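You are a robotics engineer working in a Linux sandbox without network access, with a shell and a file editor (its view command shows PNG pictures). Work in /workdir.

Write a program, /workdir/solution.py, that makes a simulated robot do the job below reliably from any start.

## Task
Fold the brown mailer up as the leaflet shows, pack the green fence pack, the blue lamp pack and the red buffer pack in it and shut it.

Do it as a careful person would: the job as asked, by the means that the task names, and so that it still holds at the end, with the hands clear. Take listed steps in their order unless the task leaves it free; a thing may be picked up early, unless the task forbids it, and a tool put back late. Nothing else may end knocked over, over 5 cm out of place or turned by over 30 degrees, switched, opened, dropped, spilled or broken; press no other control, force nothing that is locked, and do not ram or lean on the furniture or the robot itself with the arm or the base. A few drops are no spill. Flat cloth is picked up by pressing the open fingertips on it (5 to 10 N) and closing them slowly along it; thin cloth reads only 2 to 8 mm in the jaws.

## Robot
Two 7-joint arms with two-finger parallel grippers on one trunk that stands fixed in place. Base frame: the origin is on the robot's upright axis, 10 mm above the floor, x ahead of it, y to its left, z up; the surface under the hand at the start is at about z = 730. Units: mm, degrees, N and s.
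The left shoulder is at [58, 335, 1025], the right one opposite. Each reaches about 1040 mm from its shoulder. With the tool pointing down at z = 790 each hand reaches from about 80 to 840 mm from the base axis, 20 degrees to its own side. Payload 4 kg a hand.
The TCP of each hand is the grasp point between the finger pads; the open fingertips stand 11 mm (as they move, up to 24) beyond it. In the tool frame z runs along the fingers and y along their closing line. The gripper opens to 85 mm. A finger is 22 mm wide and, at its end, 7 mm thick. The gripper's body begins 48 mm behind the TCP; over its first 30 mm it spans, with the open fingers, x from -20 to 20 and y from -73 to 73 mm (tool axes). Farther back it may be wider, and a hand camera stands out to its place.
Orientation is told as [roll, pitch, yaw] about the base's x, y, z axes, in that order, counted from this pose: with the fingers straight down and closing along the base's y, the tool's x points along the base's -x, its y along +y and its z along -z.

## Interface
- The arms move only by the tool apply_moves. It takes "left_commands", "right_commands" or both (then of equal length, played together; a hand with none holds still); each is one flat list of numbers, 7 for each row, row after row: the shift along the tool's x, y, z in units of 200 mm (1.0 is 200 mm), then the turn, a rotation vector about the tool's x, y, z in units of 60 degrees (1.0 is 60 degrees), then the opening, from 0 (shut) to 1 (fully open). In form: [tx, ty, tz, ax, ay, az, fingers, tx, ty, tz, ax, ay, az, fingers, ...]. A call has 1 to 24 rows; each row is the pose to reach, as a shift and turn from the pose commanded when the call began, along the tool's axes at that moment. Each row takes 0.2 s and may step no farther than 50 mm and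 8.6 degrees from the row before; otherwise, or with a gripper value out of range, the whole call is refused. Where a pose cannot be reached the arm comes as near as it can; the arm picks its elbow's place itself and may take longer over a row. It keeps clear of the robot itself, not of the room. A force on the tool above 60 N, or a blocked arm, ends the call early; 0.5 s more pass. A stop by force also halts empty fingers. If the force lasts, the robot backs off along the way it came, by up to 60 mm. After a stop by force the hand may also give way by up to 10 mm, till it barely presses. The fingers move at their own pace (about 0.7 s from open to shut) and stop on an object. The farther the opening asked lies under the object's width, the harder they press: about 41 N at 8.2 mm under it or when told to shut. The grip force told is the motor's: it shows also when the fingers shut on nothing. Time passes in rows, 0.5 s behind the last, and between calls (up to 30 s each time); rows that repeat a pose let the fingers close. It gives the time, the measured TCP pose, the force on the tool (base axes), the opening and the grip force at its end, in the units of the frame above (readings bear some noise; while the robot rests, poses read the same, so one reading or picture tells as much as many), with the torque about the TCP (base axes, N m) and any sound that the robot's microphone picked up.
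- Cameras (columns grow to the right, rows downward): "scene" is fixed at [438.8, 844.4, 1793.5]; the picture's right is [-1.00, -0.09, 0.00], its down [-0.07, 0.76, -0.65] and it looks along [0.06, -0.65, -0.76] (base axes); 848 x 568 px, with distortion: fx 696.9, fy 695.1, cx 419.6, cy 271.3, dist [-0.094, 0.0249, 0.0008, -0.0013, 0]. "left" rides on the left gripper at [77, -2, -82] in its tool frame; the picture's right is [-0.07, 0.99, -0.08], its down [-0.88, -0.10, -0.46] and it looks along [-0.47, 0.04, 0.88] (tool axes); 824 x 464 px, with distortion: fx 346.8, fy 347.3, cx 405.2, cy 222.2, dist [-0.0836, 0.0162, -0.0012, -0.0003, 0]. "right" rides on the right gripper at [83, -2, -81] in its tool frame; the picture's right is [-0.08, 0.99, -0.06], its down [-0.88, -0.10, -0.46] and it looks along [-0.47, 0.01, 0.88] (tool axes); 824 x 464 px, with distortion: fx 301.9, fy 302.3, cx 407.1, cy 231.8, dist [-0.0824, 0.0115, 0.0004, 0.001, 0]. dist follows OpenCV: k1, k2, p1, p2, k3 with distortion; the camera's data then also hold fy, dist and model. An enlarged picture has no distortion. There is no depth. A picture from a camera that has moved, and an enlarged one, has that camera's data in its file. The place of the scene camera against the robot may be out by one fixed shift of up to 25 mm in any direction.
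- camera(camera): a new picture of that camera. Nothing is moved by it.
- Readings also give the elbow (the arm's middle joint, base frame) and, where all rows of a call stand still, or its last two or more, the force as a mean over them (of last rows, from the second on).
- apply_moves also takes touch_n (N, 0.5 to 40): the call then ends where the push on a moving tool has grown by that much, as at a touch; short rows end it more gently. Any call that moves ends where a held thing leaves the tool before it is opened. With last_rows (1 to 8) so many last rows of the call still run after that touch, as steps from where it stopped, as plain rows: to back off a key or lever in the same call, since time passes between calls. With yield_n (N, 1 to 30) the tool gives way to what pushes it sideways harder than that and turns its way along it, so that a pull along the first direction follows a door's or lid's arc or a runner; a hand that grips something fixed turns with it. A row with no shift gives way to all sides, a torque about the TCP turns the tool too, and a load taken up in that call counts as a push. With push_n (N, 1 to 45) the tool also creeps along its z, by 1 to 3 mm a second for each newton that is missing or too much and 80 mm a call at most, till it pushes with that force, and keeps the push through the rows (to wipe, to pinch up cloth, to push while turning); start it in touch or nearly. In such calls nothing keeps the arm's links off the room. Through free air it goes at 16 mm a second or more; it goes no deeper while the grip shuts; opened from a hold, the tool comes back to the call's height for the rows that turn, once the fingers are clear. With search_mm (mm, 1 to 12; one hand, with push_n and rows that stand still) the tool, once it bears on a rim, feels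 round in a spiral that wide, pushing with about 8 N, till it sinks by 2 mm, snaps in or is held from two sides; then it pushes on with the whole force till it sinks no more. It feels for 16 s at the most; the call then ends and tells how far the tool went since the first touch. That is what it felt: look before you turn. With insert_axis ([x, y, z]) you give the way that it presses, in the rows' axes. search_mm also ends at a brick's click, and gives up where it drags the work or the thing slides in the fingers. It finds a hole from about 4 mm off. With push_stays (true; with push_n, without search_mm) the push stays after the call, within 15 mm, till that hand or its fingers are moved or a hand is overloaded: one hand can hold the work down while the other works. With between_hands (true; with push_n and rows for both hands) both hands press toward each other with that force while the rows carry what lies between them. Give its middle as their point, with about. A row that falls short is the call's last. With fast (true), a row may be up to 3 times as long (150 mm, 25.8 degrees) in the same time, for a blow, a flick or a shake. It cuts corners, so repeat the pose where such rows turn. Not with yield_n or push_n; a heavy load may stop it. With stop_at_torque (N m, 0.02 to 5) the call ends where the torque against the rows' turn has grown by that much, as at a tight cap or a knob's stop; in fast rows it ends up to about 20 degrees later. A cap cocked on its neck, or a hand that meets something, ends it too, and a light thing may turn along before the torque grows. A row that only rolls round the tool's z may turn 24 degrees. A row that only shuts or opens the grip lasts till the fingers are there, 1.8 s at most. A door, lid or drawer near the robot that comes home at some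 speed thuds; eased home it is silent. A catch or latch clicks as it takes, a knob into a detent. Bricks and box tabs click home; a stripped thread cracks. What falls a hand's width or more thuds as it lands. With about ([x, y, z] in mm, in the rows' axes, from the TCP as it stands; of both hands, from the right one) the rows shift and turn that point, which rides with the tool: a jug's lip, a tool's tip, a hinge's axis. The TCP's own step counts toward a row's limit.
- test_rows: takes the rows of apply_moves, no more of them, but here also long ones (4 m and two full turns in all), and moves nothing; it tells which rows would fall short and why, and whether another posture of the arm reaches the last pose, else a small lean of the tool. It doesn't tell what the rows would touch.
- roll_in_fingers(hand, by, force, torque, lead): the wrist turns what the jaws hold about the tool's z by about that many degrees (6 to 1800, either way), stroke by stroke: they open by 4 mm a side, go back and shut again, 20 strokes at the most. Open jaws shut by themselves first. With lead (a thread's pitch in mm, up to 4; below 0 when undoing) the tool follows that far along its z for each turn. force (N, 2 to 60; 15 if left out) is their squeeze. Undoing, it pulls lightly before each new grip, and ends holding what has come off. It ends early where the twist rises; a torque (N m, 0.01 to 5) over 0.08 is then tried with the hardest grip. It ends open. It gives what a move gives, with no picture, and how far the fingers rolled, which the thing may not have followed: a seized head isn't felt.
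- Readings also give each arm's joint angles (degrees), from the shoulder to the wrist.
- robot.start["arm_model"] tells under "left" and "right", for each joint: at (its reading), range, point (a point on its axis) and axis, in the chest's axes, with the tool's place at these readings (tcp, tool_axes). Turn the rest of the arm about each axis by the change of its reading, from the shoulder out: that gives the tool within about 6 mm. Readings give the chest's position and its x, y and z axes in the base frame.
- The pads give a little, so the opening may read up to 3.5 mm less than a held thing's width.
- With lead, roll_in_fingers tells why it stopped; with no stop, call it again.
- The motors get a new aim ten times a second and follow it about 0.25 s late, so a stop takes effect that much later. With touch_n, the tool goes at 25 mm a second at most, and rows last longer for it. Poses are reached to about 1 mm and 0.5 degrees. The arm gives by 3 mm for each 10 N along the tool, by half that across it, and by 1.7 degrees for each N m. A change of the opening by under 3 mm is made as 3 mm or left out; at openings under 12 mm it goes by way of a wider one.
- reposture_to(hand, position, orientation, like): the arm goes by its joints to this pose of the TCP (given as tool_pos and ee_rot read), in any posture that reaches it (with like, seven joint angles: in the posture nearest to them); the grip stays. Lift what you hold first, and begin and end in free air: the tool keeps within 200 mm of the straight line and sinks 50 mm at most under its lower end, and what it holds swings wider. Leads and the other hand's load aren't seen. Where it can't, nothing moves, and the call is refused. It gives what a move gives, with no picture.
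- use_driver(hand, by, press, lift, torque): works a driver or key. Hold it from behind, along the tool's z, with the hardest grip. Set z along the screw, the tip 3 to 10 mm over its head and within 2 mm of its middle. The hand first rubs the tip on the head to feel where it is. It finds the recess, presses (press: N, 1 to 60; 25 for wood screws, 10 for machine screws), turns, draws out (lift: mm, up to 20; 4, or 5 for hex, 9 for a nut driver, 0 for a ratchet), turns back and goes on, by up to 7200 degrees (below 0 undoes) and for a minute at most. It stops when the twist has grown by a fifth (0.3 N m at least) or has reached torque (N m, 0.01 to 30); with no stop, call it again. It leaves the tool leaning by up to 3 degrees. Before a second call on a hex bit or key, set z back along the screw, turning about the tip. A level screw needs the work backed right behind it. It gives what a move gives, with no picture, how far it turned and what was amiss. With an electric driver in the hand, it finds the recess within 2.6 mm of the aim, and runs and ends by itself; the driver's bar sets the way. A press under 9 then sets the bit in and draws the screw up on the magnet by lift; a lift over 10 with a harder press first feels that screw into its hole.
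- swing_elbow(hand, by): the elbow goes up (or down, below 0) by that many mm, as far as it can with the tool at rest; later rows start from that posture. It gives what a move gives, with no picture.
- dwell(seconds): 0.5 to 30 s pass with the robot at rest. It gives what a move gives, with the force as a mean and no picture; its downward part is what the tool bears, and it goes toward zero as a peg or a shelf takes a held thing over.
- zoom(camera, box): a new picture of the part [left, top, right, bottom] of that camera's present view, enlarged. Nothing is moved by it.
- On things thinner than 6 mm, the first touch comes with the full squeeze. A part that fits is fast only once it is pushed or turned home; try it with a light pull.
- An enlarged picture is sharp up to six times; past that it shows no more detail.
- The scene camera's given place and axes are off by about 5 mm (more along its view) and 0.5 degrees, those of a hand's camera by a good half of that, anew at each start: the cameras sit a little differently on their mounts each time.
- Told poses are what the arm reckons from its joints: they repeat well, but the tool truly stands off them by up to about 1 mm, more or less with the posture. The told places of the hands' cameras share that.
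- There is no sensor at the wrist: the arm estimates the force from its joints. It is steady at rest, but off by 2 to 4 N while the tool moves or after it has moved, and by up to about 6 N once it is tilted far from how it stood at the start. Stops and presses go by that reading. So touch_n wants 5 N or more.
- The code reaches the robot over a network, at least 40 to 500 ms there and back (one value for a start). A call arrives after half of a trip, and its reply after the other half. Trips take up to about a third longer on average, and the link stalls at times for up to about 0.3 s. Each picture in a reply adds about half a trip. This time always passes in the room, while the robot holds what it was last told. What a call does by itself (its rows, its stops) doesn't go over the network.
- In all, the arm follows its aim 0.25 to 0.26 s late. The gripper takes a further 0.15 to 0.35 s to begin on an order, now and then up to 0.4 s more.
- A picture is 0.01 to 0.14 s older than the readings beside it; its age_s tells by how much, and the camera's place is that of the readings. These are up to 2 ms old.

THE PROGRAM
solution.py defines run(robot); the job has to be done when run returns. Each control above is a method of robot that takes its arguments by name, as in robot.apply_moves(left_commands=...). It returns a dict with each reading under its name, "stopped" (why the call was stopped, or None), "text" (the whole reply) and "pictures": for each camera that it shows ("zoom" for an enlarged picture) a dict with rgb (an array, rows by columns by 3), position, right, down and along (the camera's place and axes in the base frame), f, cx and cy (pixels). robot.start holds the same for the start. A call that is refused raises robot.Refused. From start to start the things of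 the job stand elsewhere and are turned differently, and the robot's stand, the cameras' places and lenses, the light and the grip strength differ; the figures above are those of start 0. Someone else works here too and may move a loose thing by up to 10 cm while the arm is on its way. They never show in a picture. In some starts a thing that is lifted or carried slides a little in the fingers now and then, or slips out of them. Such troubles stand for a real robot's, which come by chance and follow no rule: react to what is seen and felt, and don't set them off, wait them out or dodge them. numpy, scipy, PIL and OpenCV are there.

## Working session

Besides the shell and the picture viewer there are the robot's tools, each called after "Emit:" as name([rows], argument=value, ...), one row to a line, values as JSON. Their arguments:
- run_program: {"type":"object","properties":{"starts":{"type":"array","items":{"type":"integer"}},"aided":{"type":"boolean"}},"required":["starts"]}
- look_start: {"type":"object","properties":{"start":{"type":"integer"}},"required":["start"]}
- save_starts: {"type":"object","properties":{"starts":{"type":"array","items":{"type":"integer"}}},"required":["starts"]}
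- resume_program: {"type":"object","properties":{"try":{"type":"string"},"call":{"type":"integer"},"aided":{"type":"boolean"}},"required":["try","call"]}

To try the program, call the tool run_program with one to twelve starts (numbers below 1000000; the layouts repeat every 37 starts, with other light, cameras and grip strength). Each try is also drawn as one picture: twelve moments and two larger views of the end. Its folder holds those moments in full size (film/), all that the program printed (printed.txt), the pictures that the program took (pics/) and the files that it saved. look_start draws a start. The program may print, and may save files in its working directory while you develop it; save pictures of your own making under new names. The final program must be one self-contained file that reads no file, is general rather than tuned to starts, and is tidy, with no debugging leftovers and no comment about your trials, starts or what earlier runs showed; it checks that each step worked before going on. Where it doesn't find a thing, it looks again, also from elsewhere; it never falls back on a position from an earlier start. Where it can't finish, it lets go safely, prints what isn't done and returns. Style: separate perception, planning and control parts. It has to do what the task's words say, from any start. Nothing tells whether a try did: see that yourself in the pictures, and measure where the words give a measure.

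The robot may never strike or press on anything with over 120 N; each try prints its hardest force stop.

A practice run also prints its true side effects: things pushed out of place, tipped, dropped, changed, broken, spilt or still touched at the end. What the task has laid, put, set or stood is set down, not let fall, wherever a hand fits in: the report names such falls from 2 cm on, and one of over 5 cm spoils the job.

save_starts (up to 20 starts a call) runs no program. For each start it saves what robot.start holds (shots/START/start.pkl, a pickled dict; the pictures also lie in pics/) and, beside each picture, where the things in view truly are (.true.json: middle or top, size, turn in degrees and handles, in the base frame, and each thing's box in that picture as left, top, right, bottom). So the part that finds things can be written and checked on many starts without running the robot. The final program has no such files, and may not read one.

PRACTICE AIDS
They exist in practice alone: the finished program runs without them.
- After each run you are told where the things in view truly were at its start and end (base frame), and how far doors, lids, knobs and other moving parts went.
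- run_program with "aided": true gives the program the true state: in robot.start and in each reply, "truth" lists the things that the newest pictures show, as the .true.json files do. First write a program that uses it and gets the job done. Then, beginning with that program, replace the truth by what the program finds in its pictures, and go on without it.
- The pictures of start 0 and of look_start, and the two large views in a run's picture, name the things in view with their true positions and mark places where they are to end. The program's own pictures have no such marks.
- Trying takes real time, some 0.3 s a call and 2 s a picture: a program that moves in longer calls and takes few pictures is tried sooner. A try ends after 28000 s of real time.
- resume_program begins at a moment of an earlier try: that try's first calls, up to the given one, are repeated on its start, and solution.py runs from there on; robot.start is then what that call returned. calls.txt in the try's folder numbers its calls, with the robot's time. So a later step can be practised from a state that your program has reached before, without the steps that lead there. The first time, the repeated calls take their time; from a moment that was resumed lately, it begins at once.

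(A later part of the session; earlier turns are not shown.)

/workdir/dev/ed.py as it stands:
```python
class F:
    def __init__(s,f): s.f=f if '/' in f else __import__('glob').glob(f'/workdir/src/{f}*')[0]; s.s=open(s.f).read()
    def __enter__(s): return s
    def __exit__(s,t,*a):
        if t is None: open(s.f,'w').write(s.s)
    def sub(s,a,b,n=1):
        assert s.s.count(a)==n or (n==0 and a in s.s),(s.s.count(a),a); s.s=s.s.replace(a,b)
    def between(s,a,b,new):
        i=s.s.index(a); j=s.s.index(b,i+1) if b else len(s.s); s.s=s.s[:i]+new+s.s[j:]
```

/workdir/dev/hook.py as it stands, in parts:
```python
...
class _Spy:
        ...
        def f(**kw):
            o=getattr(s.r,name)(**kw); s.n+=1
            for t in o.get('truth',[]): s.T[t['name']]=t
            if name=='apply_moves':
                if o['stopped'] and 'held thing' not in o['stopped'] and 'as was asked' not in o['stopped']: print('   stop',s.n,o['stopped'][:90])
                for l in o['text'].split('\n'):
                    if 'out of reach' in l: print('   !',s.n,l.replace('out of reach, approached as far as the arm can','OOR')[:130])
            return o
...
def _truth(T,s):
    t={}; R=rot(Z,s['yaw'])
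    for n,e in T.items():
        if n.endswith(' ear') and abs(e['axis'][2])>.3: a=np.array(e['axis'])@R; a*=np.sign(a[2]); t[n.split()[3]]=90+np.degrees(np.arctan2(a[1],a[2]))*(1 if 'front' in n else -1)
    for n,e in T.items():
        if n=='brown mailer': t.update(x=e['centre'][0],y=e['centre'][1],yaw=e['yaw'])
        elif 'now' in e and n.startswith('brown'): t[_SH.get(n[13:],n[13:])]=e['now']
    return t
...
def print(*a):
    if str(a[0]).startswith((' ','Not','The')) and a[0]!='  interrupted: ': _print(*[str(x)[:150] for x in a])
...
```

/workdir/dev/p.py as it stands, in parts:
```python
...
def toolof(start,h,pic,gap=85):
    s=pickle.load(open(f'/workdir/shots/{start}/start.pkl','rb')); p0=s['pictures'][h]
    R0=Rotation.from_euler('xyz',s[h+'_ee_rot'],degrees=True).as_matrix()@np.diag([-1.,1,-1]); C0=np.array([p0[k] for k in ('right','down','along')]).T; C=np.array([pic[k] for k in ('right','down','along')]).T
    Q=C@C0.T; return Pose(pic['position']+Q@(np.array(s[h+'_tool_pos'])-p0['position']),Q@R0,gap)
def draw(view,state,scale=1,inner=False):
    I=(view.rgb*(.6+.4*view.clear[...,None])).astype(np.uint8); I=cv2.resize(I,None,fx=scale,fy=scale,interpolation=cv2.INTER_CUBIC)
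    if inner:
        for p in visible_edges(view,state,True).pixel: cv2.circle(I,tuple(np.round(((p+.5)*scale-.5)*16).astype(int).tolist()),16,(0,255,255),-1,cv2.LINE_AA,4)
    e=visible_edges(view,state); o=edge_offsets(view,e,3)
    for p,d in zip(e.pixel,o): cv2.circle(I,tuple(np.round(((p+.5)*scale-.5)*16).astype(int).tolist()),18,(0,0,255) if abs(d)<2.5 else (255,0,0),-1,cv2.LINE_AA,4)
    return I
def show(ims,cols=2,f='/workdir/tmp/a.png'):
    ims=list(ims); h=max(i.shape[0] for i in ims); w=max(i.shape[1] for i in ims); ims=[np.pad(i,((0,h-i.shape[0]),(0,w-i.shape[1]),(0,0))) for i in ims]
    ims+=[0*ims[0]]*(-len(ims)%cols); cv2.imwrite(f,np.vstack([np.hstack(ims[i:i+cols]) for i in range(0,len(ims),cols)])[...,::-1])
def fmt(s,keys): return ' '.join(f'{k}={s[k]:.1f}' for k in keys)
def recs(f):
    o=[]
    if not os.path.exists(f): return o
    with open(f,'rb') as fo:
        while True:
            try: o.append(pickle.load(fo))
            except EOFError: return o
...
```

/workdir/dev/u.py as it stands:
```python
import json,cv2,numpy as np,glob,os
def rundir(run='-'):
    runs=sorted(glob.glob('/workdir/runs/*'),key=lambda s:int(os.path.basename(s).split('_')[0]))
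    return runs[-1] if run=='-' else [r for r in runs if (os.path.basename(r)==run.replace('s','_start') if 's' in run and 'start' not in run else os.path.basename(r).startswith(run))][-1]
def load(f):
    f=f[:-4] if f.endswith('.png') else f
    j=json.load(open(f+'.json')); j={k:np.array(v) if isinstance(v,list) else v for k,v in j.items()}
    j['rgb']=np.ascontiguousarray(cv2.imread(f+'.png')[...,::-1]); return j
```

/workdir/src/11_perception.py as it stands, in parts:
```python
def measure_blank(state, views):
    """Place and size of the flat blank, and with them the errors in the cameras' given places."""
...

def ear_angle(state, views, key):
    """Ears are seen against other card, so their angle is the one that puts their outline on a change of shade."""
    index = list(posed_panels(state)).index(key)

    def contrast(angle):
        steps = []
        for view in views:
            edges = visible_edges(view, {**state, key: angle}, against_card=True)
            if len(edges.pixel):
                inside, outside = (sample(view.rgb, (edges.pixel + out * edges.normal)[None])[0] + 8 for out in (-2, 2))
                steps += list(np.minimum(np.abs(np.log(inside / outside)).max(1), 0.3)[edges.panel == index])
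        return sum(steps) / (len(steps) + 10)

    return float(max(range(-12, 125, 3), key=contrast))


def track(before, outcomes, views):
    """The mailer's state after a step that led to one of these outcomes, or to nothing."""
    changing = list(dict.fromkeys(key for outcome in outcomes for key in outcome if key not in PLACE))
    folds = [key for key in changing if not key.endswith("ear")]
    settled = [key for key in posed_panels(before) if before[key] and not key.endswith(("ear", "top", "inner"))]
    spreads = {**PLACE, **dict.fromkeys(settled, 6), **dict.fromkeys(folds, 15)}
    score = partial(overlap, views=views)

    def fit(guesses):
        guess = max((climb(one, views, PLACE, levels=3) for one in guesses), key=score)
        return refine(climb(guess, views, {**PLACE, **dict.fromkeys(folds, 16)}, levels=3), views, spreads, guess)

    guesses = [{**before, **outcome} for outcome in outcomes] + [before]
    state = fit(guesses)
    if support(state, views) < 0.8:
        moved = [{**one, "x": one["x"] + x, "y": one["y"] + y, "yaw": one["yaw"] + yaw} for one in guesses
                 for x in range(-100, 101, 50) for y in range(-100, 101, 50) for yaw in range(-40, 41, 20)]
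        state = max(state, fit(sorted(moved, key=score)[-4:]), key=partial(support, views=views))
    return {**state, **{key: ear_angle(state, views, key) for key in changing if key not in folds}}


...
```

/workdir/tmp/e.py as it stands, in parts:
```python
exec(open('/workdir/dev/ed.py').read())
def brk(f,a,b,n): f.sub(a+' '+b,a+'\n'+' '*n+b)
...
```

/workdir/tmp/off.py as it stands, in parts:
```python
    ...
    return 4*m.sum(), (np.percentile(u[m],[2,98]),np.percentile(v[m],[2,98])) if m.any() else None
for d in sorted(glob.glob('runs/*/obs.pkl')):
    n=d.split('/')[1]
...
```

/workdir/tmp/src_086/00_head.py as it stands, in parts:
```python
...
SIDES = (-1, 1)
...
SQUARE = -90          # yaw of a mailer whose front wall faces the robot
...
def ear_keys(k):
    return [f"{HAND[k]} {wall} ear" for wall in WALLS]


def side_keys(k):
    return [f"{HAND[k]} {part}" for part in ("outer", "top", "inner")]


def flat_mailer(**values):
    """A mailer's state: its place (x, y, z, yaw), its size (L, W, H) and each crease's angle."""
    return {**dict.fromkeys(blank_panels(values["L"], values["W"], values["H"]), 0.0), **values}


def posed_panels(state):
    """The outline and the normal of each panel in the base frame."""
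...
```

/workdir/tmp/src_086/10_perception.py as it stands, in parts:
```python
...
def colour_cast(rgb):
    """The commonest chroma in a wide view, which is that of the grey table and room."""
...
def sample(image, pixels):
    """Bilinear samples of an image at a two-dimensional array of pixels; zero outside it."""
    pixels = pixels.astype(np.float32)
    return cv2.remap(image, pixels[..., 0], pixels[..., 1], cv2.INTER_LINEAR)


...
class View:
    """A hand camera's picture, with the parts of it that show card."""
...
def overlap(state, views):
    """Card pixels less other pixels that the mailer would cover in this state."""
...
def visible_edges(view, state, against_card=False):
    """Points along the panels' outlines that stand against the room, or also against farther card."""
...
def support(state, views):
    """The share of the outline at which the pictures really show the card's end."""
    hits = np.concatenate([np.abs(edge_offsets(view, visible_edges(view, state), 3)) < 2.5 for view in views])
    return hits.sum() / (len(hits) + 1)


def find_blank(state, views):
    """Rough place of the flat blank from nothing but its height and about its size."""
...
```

View /workdir/tmp/a.png

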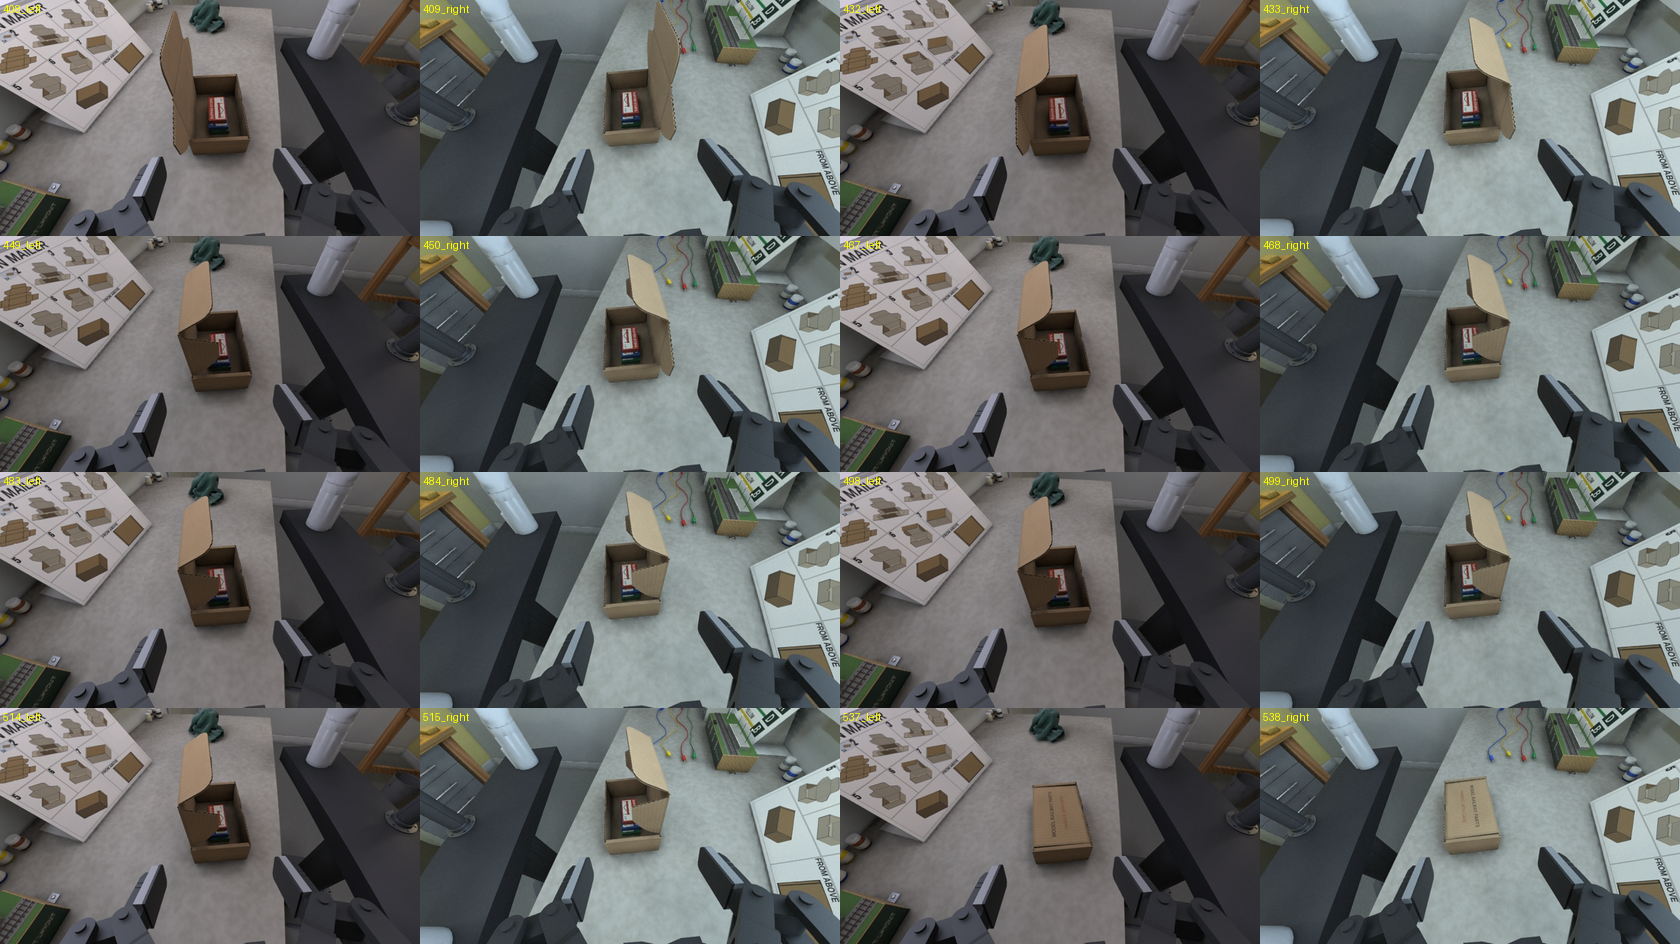

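```bash
cd /workdir && ls shots | tr '\n' ' '; cat > dev/fin.py <<'E'
"""offline views for runs of the final build"""
exec(open('/workdir/dev/p.py').read())
class Fin:
    def __init__(s,r):
        s.d=rundir(r); s.fs={int(os.path.basename(f).split('_')[0]):f for f in glob.glob(s.d+'/pics/*t.png') if not os.path.basename(f).startswith('000')}; s.ns=sorted(s.fs); s.cast={}; s.start=int(r.split('s')[1])
        for n in s.ns[:2]: s.cast[s.hand(n)]=colour_cast(load(s.fs[n])['rgb'])
        st=flat_mailer(x=480, y=0, z=738, yaw=SQUARE, L=212, W=129, H=73)
        s.blank=measure_blank(find_blank(st,s.views(*s.ns[:2])),s.views(*s.ns[2:10]))
    def hand(s,n): return 'left' if 'left' in s.fs[n] else 'right'
    def views(s,*ns): return [View(s.hand(n),p,s.cast[s.hand(n)],toolof(s.start if os.path.exists(f'/workdir/shots/{s.start}') else 0,s.hand(n),p)) for n in ns for p in [load(s.fs[n])]]
    def tray(s,*ns,**kw):
        vs=s.views(*ns); c=(vs[0].origin+vs[1].origin)/2
        st={**s.blank,'x':c[0]-10,'y':c[1],'yaw':-90,'front':89,'back':88,'lid':3,'left wing':1,'right wing':1,**{k:90 for sd in SIDES for k in ear_keys(sd)+side_keys(sd)},**kw}
        return track(track(st,[],vs),[],vs)
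E
cat > tmp/w.py <<'E'
exec(open('/workdir/dev/fin.py').read())
R=Fin('087s30'); s=R.tray(408,409); K=['x','y','yaw','back','lid','tuck','left wing','right wing']; print(fmt(s,K+['L','W','H']))
ims=[]
for ns,o in (((432,433),{'lid':0,'tuck':60}),((449,450),{'left wing':92}),((467,468),{'right wing':92}),((483,484),{'right wing':92}),((498,499),{'right wing':92}),((514,515),{'right wing':92})):
    vs=R.views(*ns); s=track(s,[o],vs); print(ns,fmt(s,K),round(support(s,vs),2),[ear_angle(s,vs,k) for k in K[-2:]])
    if ns[0]==467:
        print([int(overlap({**s,'right wing':a},vs)) for a in range(60,125,5)]); ims=[draw(v,s,3,True)[100:1000,900:1700] for v in vs]
show(ims)
E
python3 tmp/w.py
```

```text
0 1 10 11 12 13 14 15 16 17 18 19 2 3 37 38 39 4 40 41 42 43 44 45 46 47 48 49 5 50 51 52 53 54 55 56 6 7 8 9 x=503.4 y=-31.3 yaw=-90.5 back=88.7 lid=-1.4 tuck=0.0 left wing=0.2 right wing=1.3 L=214.1 W=127.8 H=71.5
(432, 433) x=503.2 y=-30.8 yaw=-90.1 back=89.4 lid=-1.3 tuck=60.8 left wing=-0.8 right wing=-0.2 0.99 [-3.0, 0.0]
(449, 450) x=501.6 y=-31.2 yaw=-89.7 back=88.3 lid=1.3 tuck=59.8 left wing=91.5 right wing=0.7 0.99 [18.0, 0.0]
(467, 468) x=502.2 y=-32.0 yaw=-89.6 back=88.6 lid=1.6 tuck=59.7 left wing=92.0 right wing=79.8 0.99 [15.0, 96.0]
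[2196, 2196, 2195, 2198, 2197, 2192, 2190, 2191, 2194, 2197, 2202, 2202, 2202]
(483, 484) x=502.1 y=-32.9 yaw=-89.5 back=88.6 lid=1.6 tuck=59.7 left wing=91.3 right wing=79.6 0.99 [15.0, 96.0]
(498, 499) x=502.4 y=-33.5 yaw=-89.1 back=88.3 lid=1.8 tuck=59.7 left wing=91.3 right wing=95.3 0.99 [15.0, 96.0]
(514, 515) x=502.9 y=-34.2 yaw=-89.0 back=88.5 lid=1.8 tuck=59.7 left wing=91.3 right wing=90.7 0.99 [15.0, 96.0]
```

View /workdir/tmp/a.png

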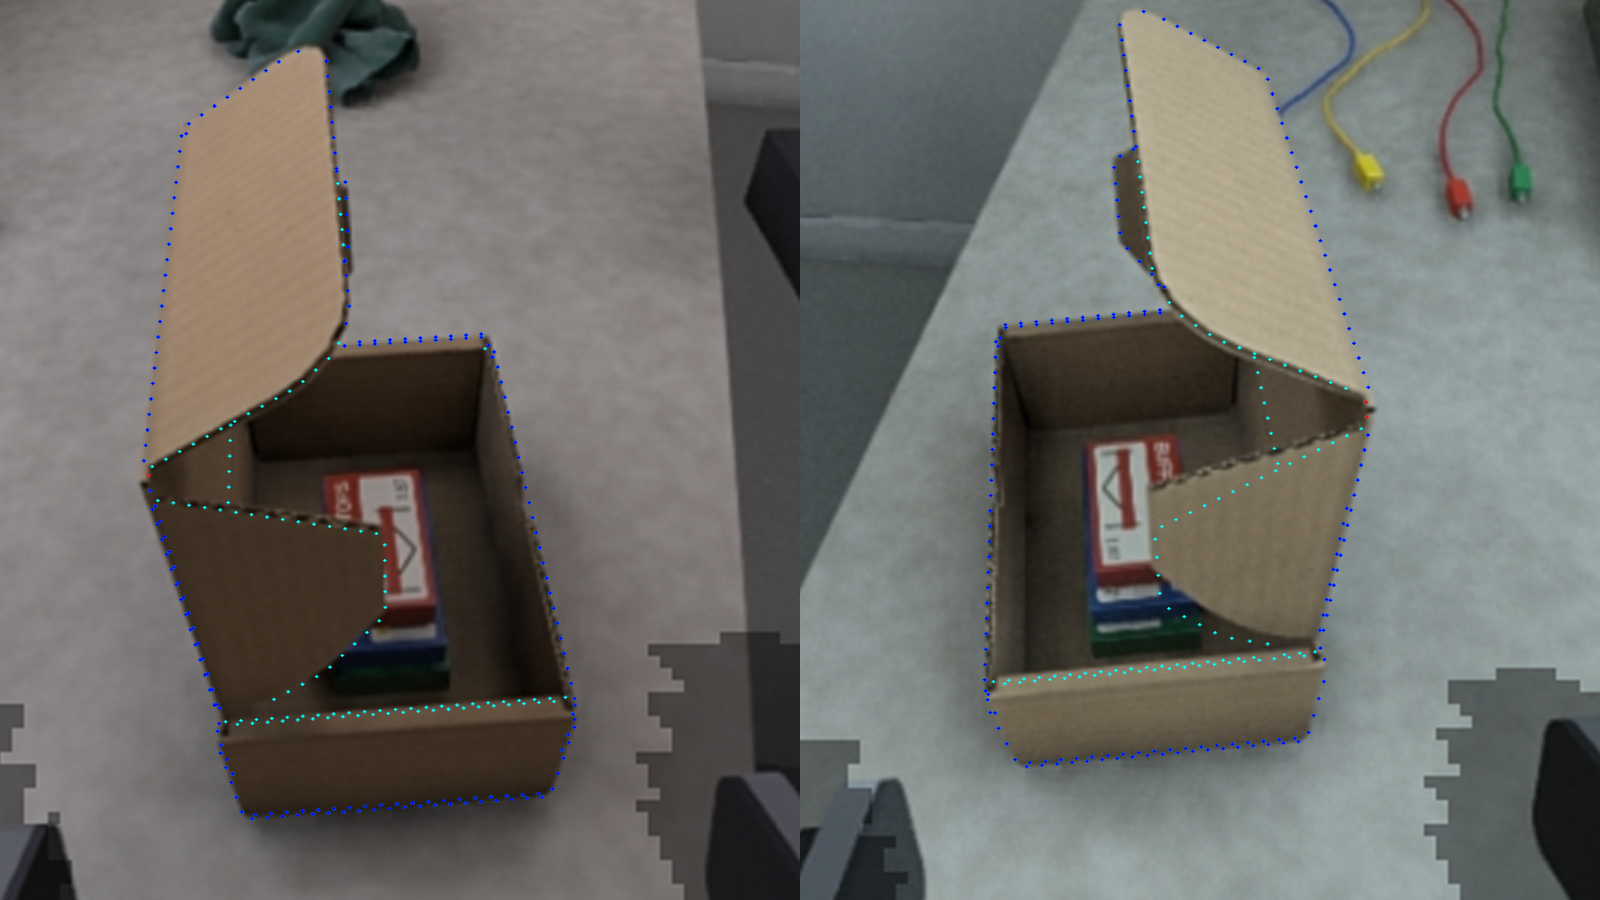

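```bash
cd /workdir && cat > tmp/w2.py <<'E'
exec(open('/workdir/dev/fin.py').read())
def prof(state, views, key, angles):
    index = list(posed_panels(state)).index(key)
    def contrast(angle):
        steps = []
        for view in views:
            edges = visible_edges(view, {**state, key: angle}, against_card=True)
            if len(edges.pixel):
                inside, outside = (sample(view.rgb, (edges.pixel + out * edges.normal)[None])[0] + 8 for out in (-2, 2))
                steps += list(np.minimum(np.abs(np.log(inside / outside)).max(1), 0.3)[edges.panel == index])
        return sum(steps) / (len(steps) + 10)
    c=np.array([contrast(a) for a in angles]); b=angles[c.argmax()]
    return b, c.max()/c[np.abs(angles-b)>8].max()
for d in sorted(glob.glob('runs/*/obs.pkl')):
    n=d.split('/')[1]
    if int(n[:3])<57: continue
    o=''
    for ob in recs(d):
        if ob[0][:2] in ('16','17') and ob[3] and ob[2] and len(ob[2][0])==1:
            R=Run(n[:3]+'s'+n.split('start')[1]); key=list(ob[2][0])[0]; t=_truth(ob[4],ob[5]).get(key,np.nan); s=ob[5]
            o+=' | T%.0f sil%.0f in%.0f x%.2f'%(t,s[key],*prof(s,R.views(ob[3]),key,s[key]+np.arange(-24,25,2)))
    if o: print(n[:3]+'s'+n[9:],o)
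for d in sorted(glob.glob('runs/08[67]_*')):
    n=d.split('/')[1]; R=Fin(n[:3]+'s'+n.split('start')[1]); ns=R.ns[-4:-2]
    s=R.tray(*ns,**{'lid':0,'tuck':60,'left wing':92,'right wing':92}); vs=R.views(*ns); o=''
    for key in ('left wing','right wing'):
        s2=track({**s,key:1},[{key:92}],vs); o+=' | sil%.0f in%.0f x%.2f'%(s2[key],*prof(s2,vs,key,s2[key]+np.arange(-24,25,2)))
    print(n[:3]+'s'+n[9:],o,round(support(s,vs),2))
E
python3 tmp/w2.py
```

```text
059s7  | T94 sil93 in95 x1.31 | T94 sil93 in95 x1.35
060s2  | T93 sil92 in96 x1.23 | T93 sil89 in93 x1.32
063s0  | T93 sil92 in94 x1.18 | T93 sil93 in95 x1.36
063s3  | Tnan sil-1 in-1 x1.41 | T0 sil-1 in-1 x1.33 | T0 sil-1 in-1 x1.27 | T0 sil-1 in-1 x1.21
063s4  | T95 sil91 in93 x1.23 | T95 sil92 in96 x1.26
063s5  | T93 sil94 in94 x1.33 | T94 sil91 in95 x1.29
063s6  | T93 sil92 in92 x1.25 | T94 sil90 in94 x1.39
064s10  | T94 sil92 in96 x1.26 | T93 sil92 in94 x1.36
064s11  | T93 sil91 in95 x1.28 | T93 sil101 in95 x1.27
064s4  | T93 sil98 in92 x1.35 | T93 sil89 in93 x1.33
064s8  | T93 sil91 in95 x1.16 | T93 sil97 in95 x1.25
064s9  | T93 sil92 in94 x1.19 | T93 sil91 in93 x1.32
072s3  | T93 sil92 in94 x1.34 | T93 sil94 in94 x1.34
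073s12  | T93 sil95 in91 x1.12 | T93 sil91 in95 x1.24
073s13  | T93 sil93 in95 x1.17 | T93 sil92 in94 x1.19
073s14  | T93 sil93 in91 x1.27 | T93 sil92 in94 x1.30
073s16  | T93 sil98 in92 x1.24 | T94 sil90 in98 x1.25
073s17  | T93 sil92 in96 x1.12 | T93 sil98 in94 x1.35
074s1  | T93 sil90 in90 x1.25 | T93 sil91 in95 x1.24
074s15  | T93 sil92 in94 x1.20 | T93 sil94 in94 x1.42
074s18  | T93 sil94 in94 x1.26 | T94 sil89 in93 x1.29
074s2  | T93 sil91 in95 x1.29 | T93 sil84 in94 x1.38 | T94 sil92 in94 x1.37
074s7  | T93 sil91 in93 x1.34 | T93 sil96 in94 x1.49
081s1  | T93 sil90 in94 x1.25 | T94 sil97 in93 x1.16
081s56  | T92 sil91 in91 x1.26 | T93 sil90 in94 x1.19
081s77  | T93 sil91 in93 x1.28 | T93 sil95 in93 x1.40
081s78  | T93 sil91 in95 x1.18 | T93 sil91 in95 x1.26
088s28  | T94 sil91 in91 x1.20 | T94 sil94 in96 x1.37
089s28  | T93 sil91 in91 x1.20 | T93 sil94 in96 x1.30
090s1  | T93 sil90 in90 x1.26 | T94 sil102 in96 x1.21
091s78  | T93 sil90 in90 x1.12 | T92 sil90 in94 x1.22
086s20  | sil92 in94 x1.27 | sil92 in92 x1.31 0.98
086s21  | sil88 in94 x1.32 | sil87 in93 x1.32 0.99
086s22  | sil92 in96 x1.23 | sil90 in96 x1.12 0.98
086s23  | sil92 in96 x1.26 | sil91 in95 x1.28 0.98
086s24  | sil93 in95 x1.23 | sil87 in93 x1.39 0.98
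086s25  | sil91 in95 x1.24 | sil91 in95 x1.28 0.98
087s26  | sil92 in96 x1.22 | sil93 in95 x1.18 0.99
087s27  | sil91 in93 x1.26 | sil84 in94 x1.30 0.99
087s28  | sil91 in95 x1.18 | sil94 in94 x1.45 0.99
087s29  | sil94 in94 x1.29 | sil93 in93 x1.35 0.97
087s30  | sil92 in96 x1.17 | sil91 in95 x1.45 0.99
087s31  | sil93 in95 x1.25 | sil97 in93 x1.35 0.99
```

```bash
cd /workdir && python3 - <<'E'
exec(open('/workdir/dev/ed.py').read())
with F('11') as f:
    f.sub('''def ear_angle(state, views, key):
    """Ears are seen against other card, so their angle is the one that puts their outline on a change of shade."""
''','''def angle_by_shade(state, views, key, angles):
    """For a panel that is seen against other card: the angle that puts its outline on a change of shade."""
''')
    f.sub("return float(max(range(-12, 125, 3), key=contrast))","return float(max(angles, key=contrast))")
    f.sub('''    return {**state, **{key: ear_angle(state, views, key) for key in changing if key not in folds}}
''','''    ears = {key: range(-12, 125, 3) for key in changing if key not in folds}
    wings = {key: range(60, 121, 2) for key in folds if key.endswith("wing") and state[key] > 60}
    return {**state, **{key: angle_by_shade(state, views, key, angles) for key, angles in {**ears, **wings}.items()}}
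''')
E
sed -i 's/s\[key\]+np.arange(-24,25,2)/np.arange(60,121,2)/; s/s2\[key\]+np.arange(-24,25,2)/np.arange(60,121,2)/' tmp/w2.py; python3 tmp/w2.py | grep -v 063s3 | grep -o "in[0-9]* x[0-9.]*" | sort | awk '{n[$1]++; x=substr($2,2); if(!m||x<m)m=x} END{for(k in n)printf "%s:%d ",k,n[k]; print "min ratio",m}'
python3 - <<'E'
exec(open('/workdir/dev/p.py').read())
import collections
D=collections.defaultdict(list)
for d in sorted(glob.glob('runs/*/obs.pkl')):
    n=d.split('/')[1]
    if int(n[:3])<63: continue
    for ob in recs(d):
        if ob[2]:
            t=_truth(ob[4],ob[5])
            for k in ob[2][0]:
                step=int(ob[0][:-1])
                if (step,k) in ((1,'front'),(2,'back'),(3,'back'),(15,'tuck')) or (step in(5,6) and k.endswith('ear')) or (step in (7,8,10,11) and k.endswith('outer')):
                    D[({6:5,8:7,11:10}.get(step,step),k.split()[-1])].append((round(ob[5][k]),round(t.get(k,-99)),n[:3]+'s'+n[9:]))
for k,v in sorted(D.items()): print(k,len(v),sorted(v)[:9],'median',np.median([x[0] for x in v]))
E
```

```text
in90:3 in92:13 in94:51 in96:18 min ratio 1.12
(1, 'front') 32 [(82, 83, '073s13'), (82, 84, '064s11'), (82, 84, '081s56'), (83, 84, '063s0'), (83, 84, '063s11'), (83, 84, '063s3'), (83, 84, '063s5'), (83, 84, '064s8'), (83, 84, '064s9')] median 83.0
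(2, 'back') 33 [(0, -99, '064s3'), (43, 44, '063s11'), (43, 44, '063s5'), (43, 44, '074s18'), (43, 45, '074s2'), (44, 45, '063s3'), (44, 45, '063s6'), (44, 45, '064s10'), (44, 45, '073s15')] median 45.0
(3, 'back') 35 [(1, -99, '080s42'), (1, -99, '080s42'), (15, -99, '080s42'), (16, -99, '080s42'), (77, 79, '080s55'), (78, 79, '063s5'), (78, 79, '074s18'), (78, 79, '074s19'), (78, 79, '081s78')] median 78.0
(5, 'ear') 132 [(-3, -99, '073s15'), (-3, -1, '073s15'), (0, -99, '063s11'), (0, -99, '063s11'), (0, -99, '063s11'), (0, -99, '063s11'), (0, -99, '073s15'), (0, -99, '073s15'), (0, -99, '073s15')] median 90.0
(7, 'outer') 56 [(41, 40, '063s0'), (41, 40, '063s3'), (41, 40, '063s5'), (41, 40, '063s5'), (41, 40, '064s10'), (41, 40, '064s10'), (41, 40, '064s3'), (41, 40, '073s12'), (41, 40, '074s15')] median 42.0
(10, 'outer') 60 [(50, 50, '063s4'), (51, 51, '063s4'), (87, 90, '064s8'), (87, 90, '073s12'), (87, 90, '074s19'), (88, 90, '063s3'), (88, 90, '063s3'), (88, 90, '063s3'), (88, 90, '063s4')] median 88.0
(15, 'tuck') 30 [(0, -99, '063s3'), (59, -99, '063s3'), (60, 59, '073s17'), (60, 60, '074s2'), (61, 59, '073s12'), (61, 60, '064s11'), (61, 60, '064s8'), (61, 60, '072s3'), (61, 60, '073s14')] median 61.0
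```

```bash
cd /workdir && python3 - <<'E'
exec(open('/workdir/dev/p.py').read())
v=[]
for d in sorted(glob.glob('runs/*/obs.pkl')):
    n=d.split('/')[1]
    if int(n[:3])<63: continue
    for ob in recs(d):
        if ob[2] and int(ob[0][:-1]) in (5,6):
            t=_truth(ob[4],ob[5]); v+=[(round(ob[5][k]),round(t.get(k,-99)),n[:3]+'s'+n[9:]) for k in ob[2][0] if k.endswith('ear')]
print([x for x in sorted(v) if x[2] not in('073s15','063s11')][:10])
E
dev/mk final; awk 'length>120' solution.py; python3 -m pyflakes solution.py 2>&1 | head -3; rm -rf tmp/src_092; cp -r src tmp/src_092; cp solution.py tmp/final_092.py
```

```text
[(81, 83, '063s4'), (84, 84, '081s1'), (84, 84, '081s1'), (87, 85, '063s4'), (87, 88, '063s3'), (87, 88, '064s4'), (87, 88, '064s9'), (87, 88, '073s12'), (87, 88, '073s14'), (87, 88, '074s15')]
python3.13: No module named pyflakes
```

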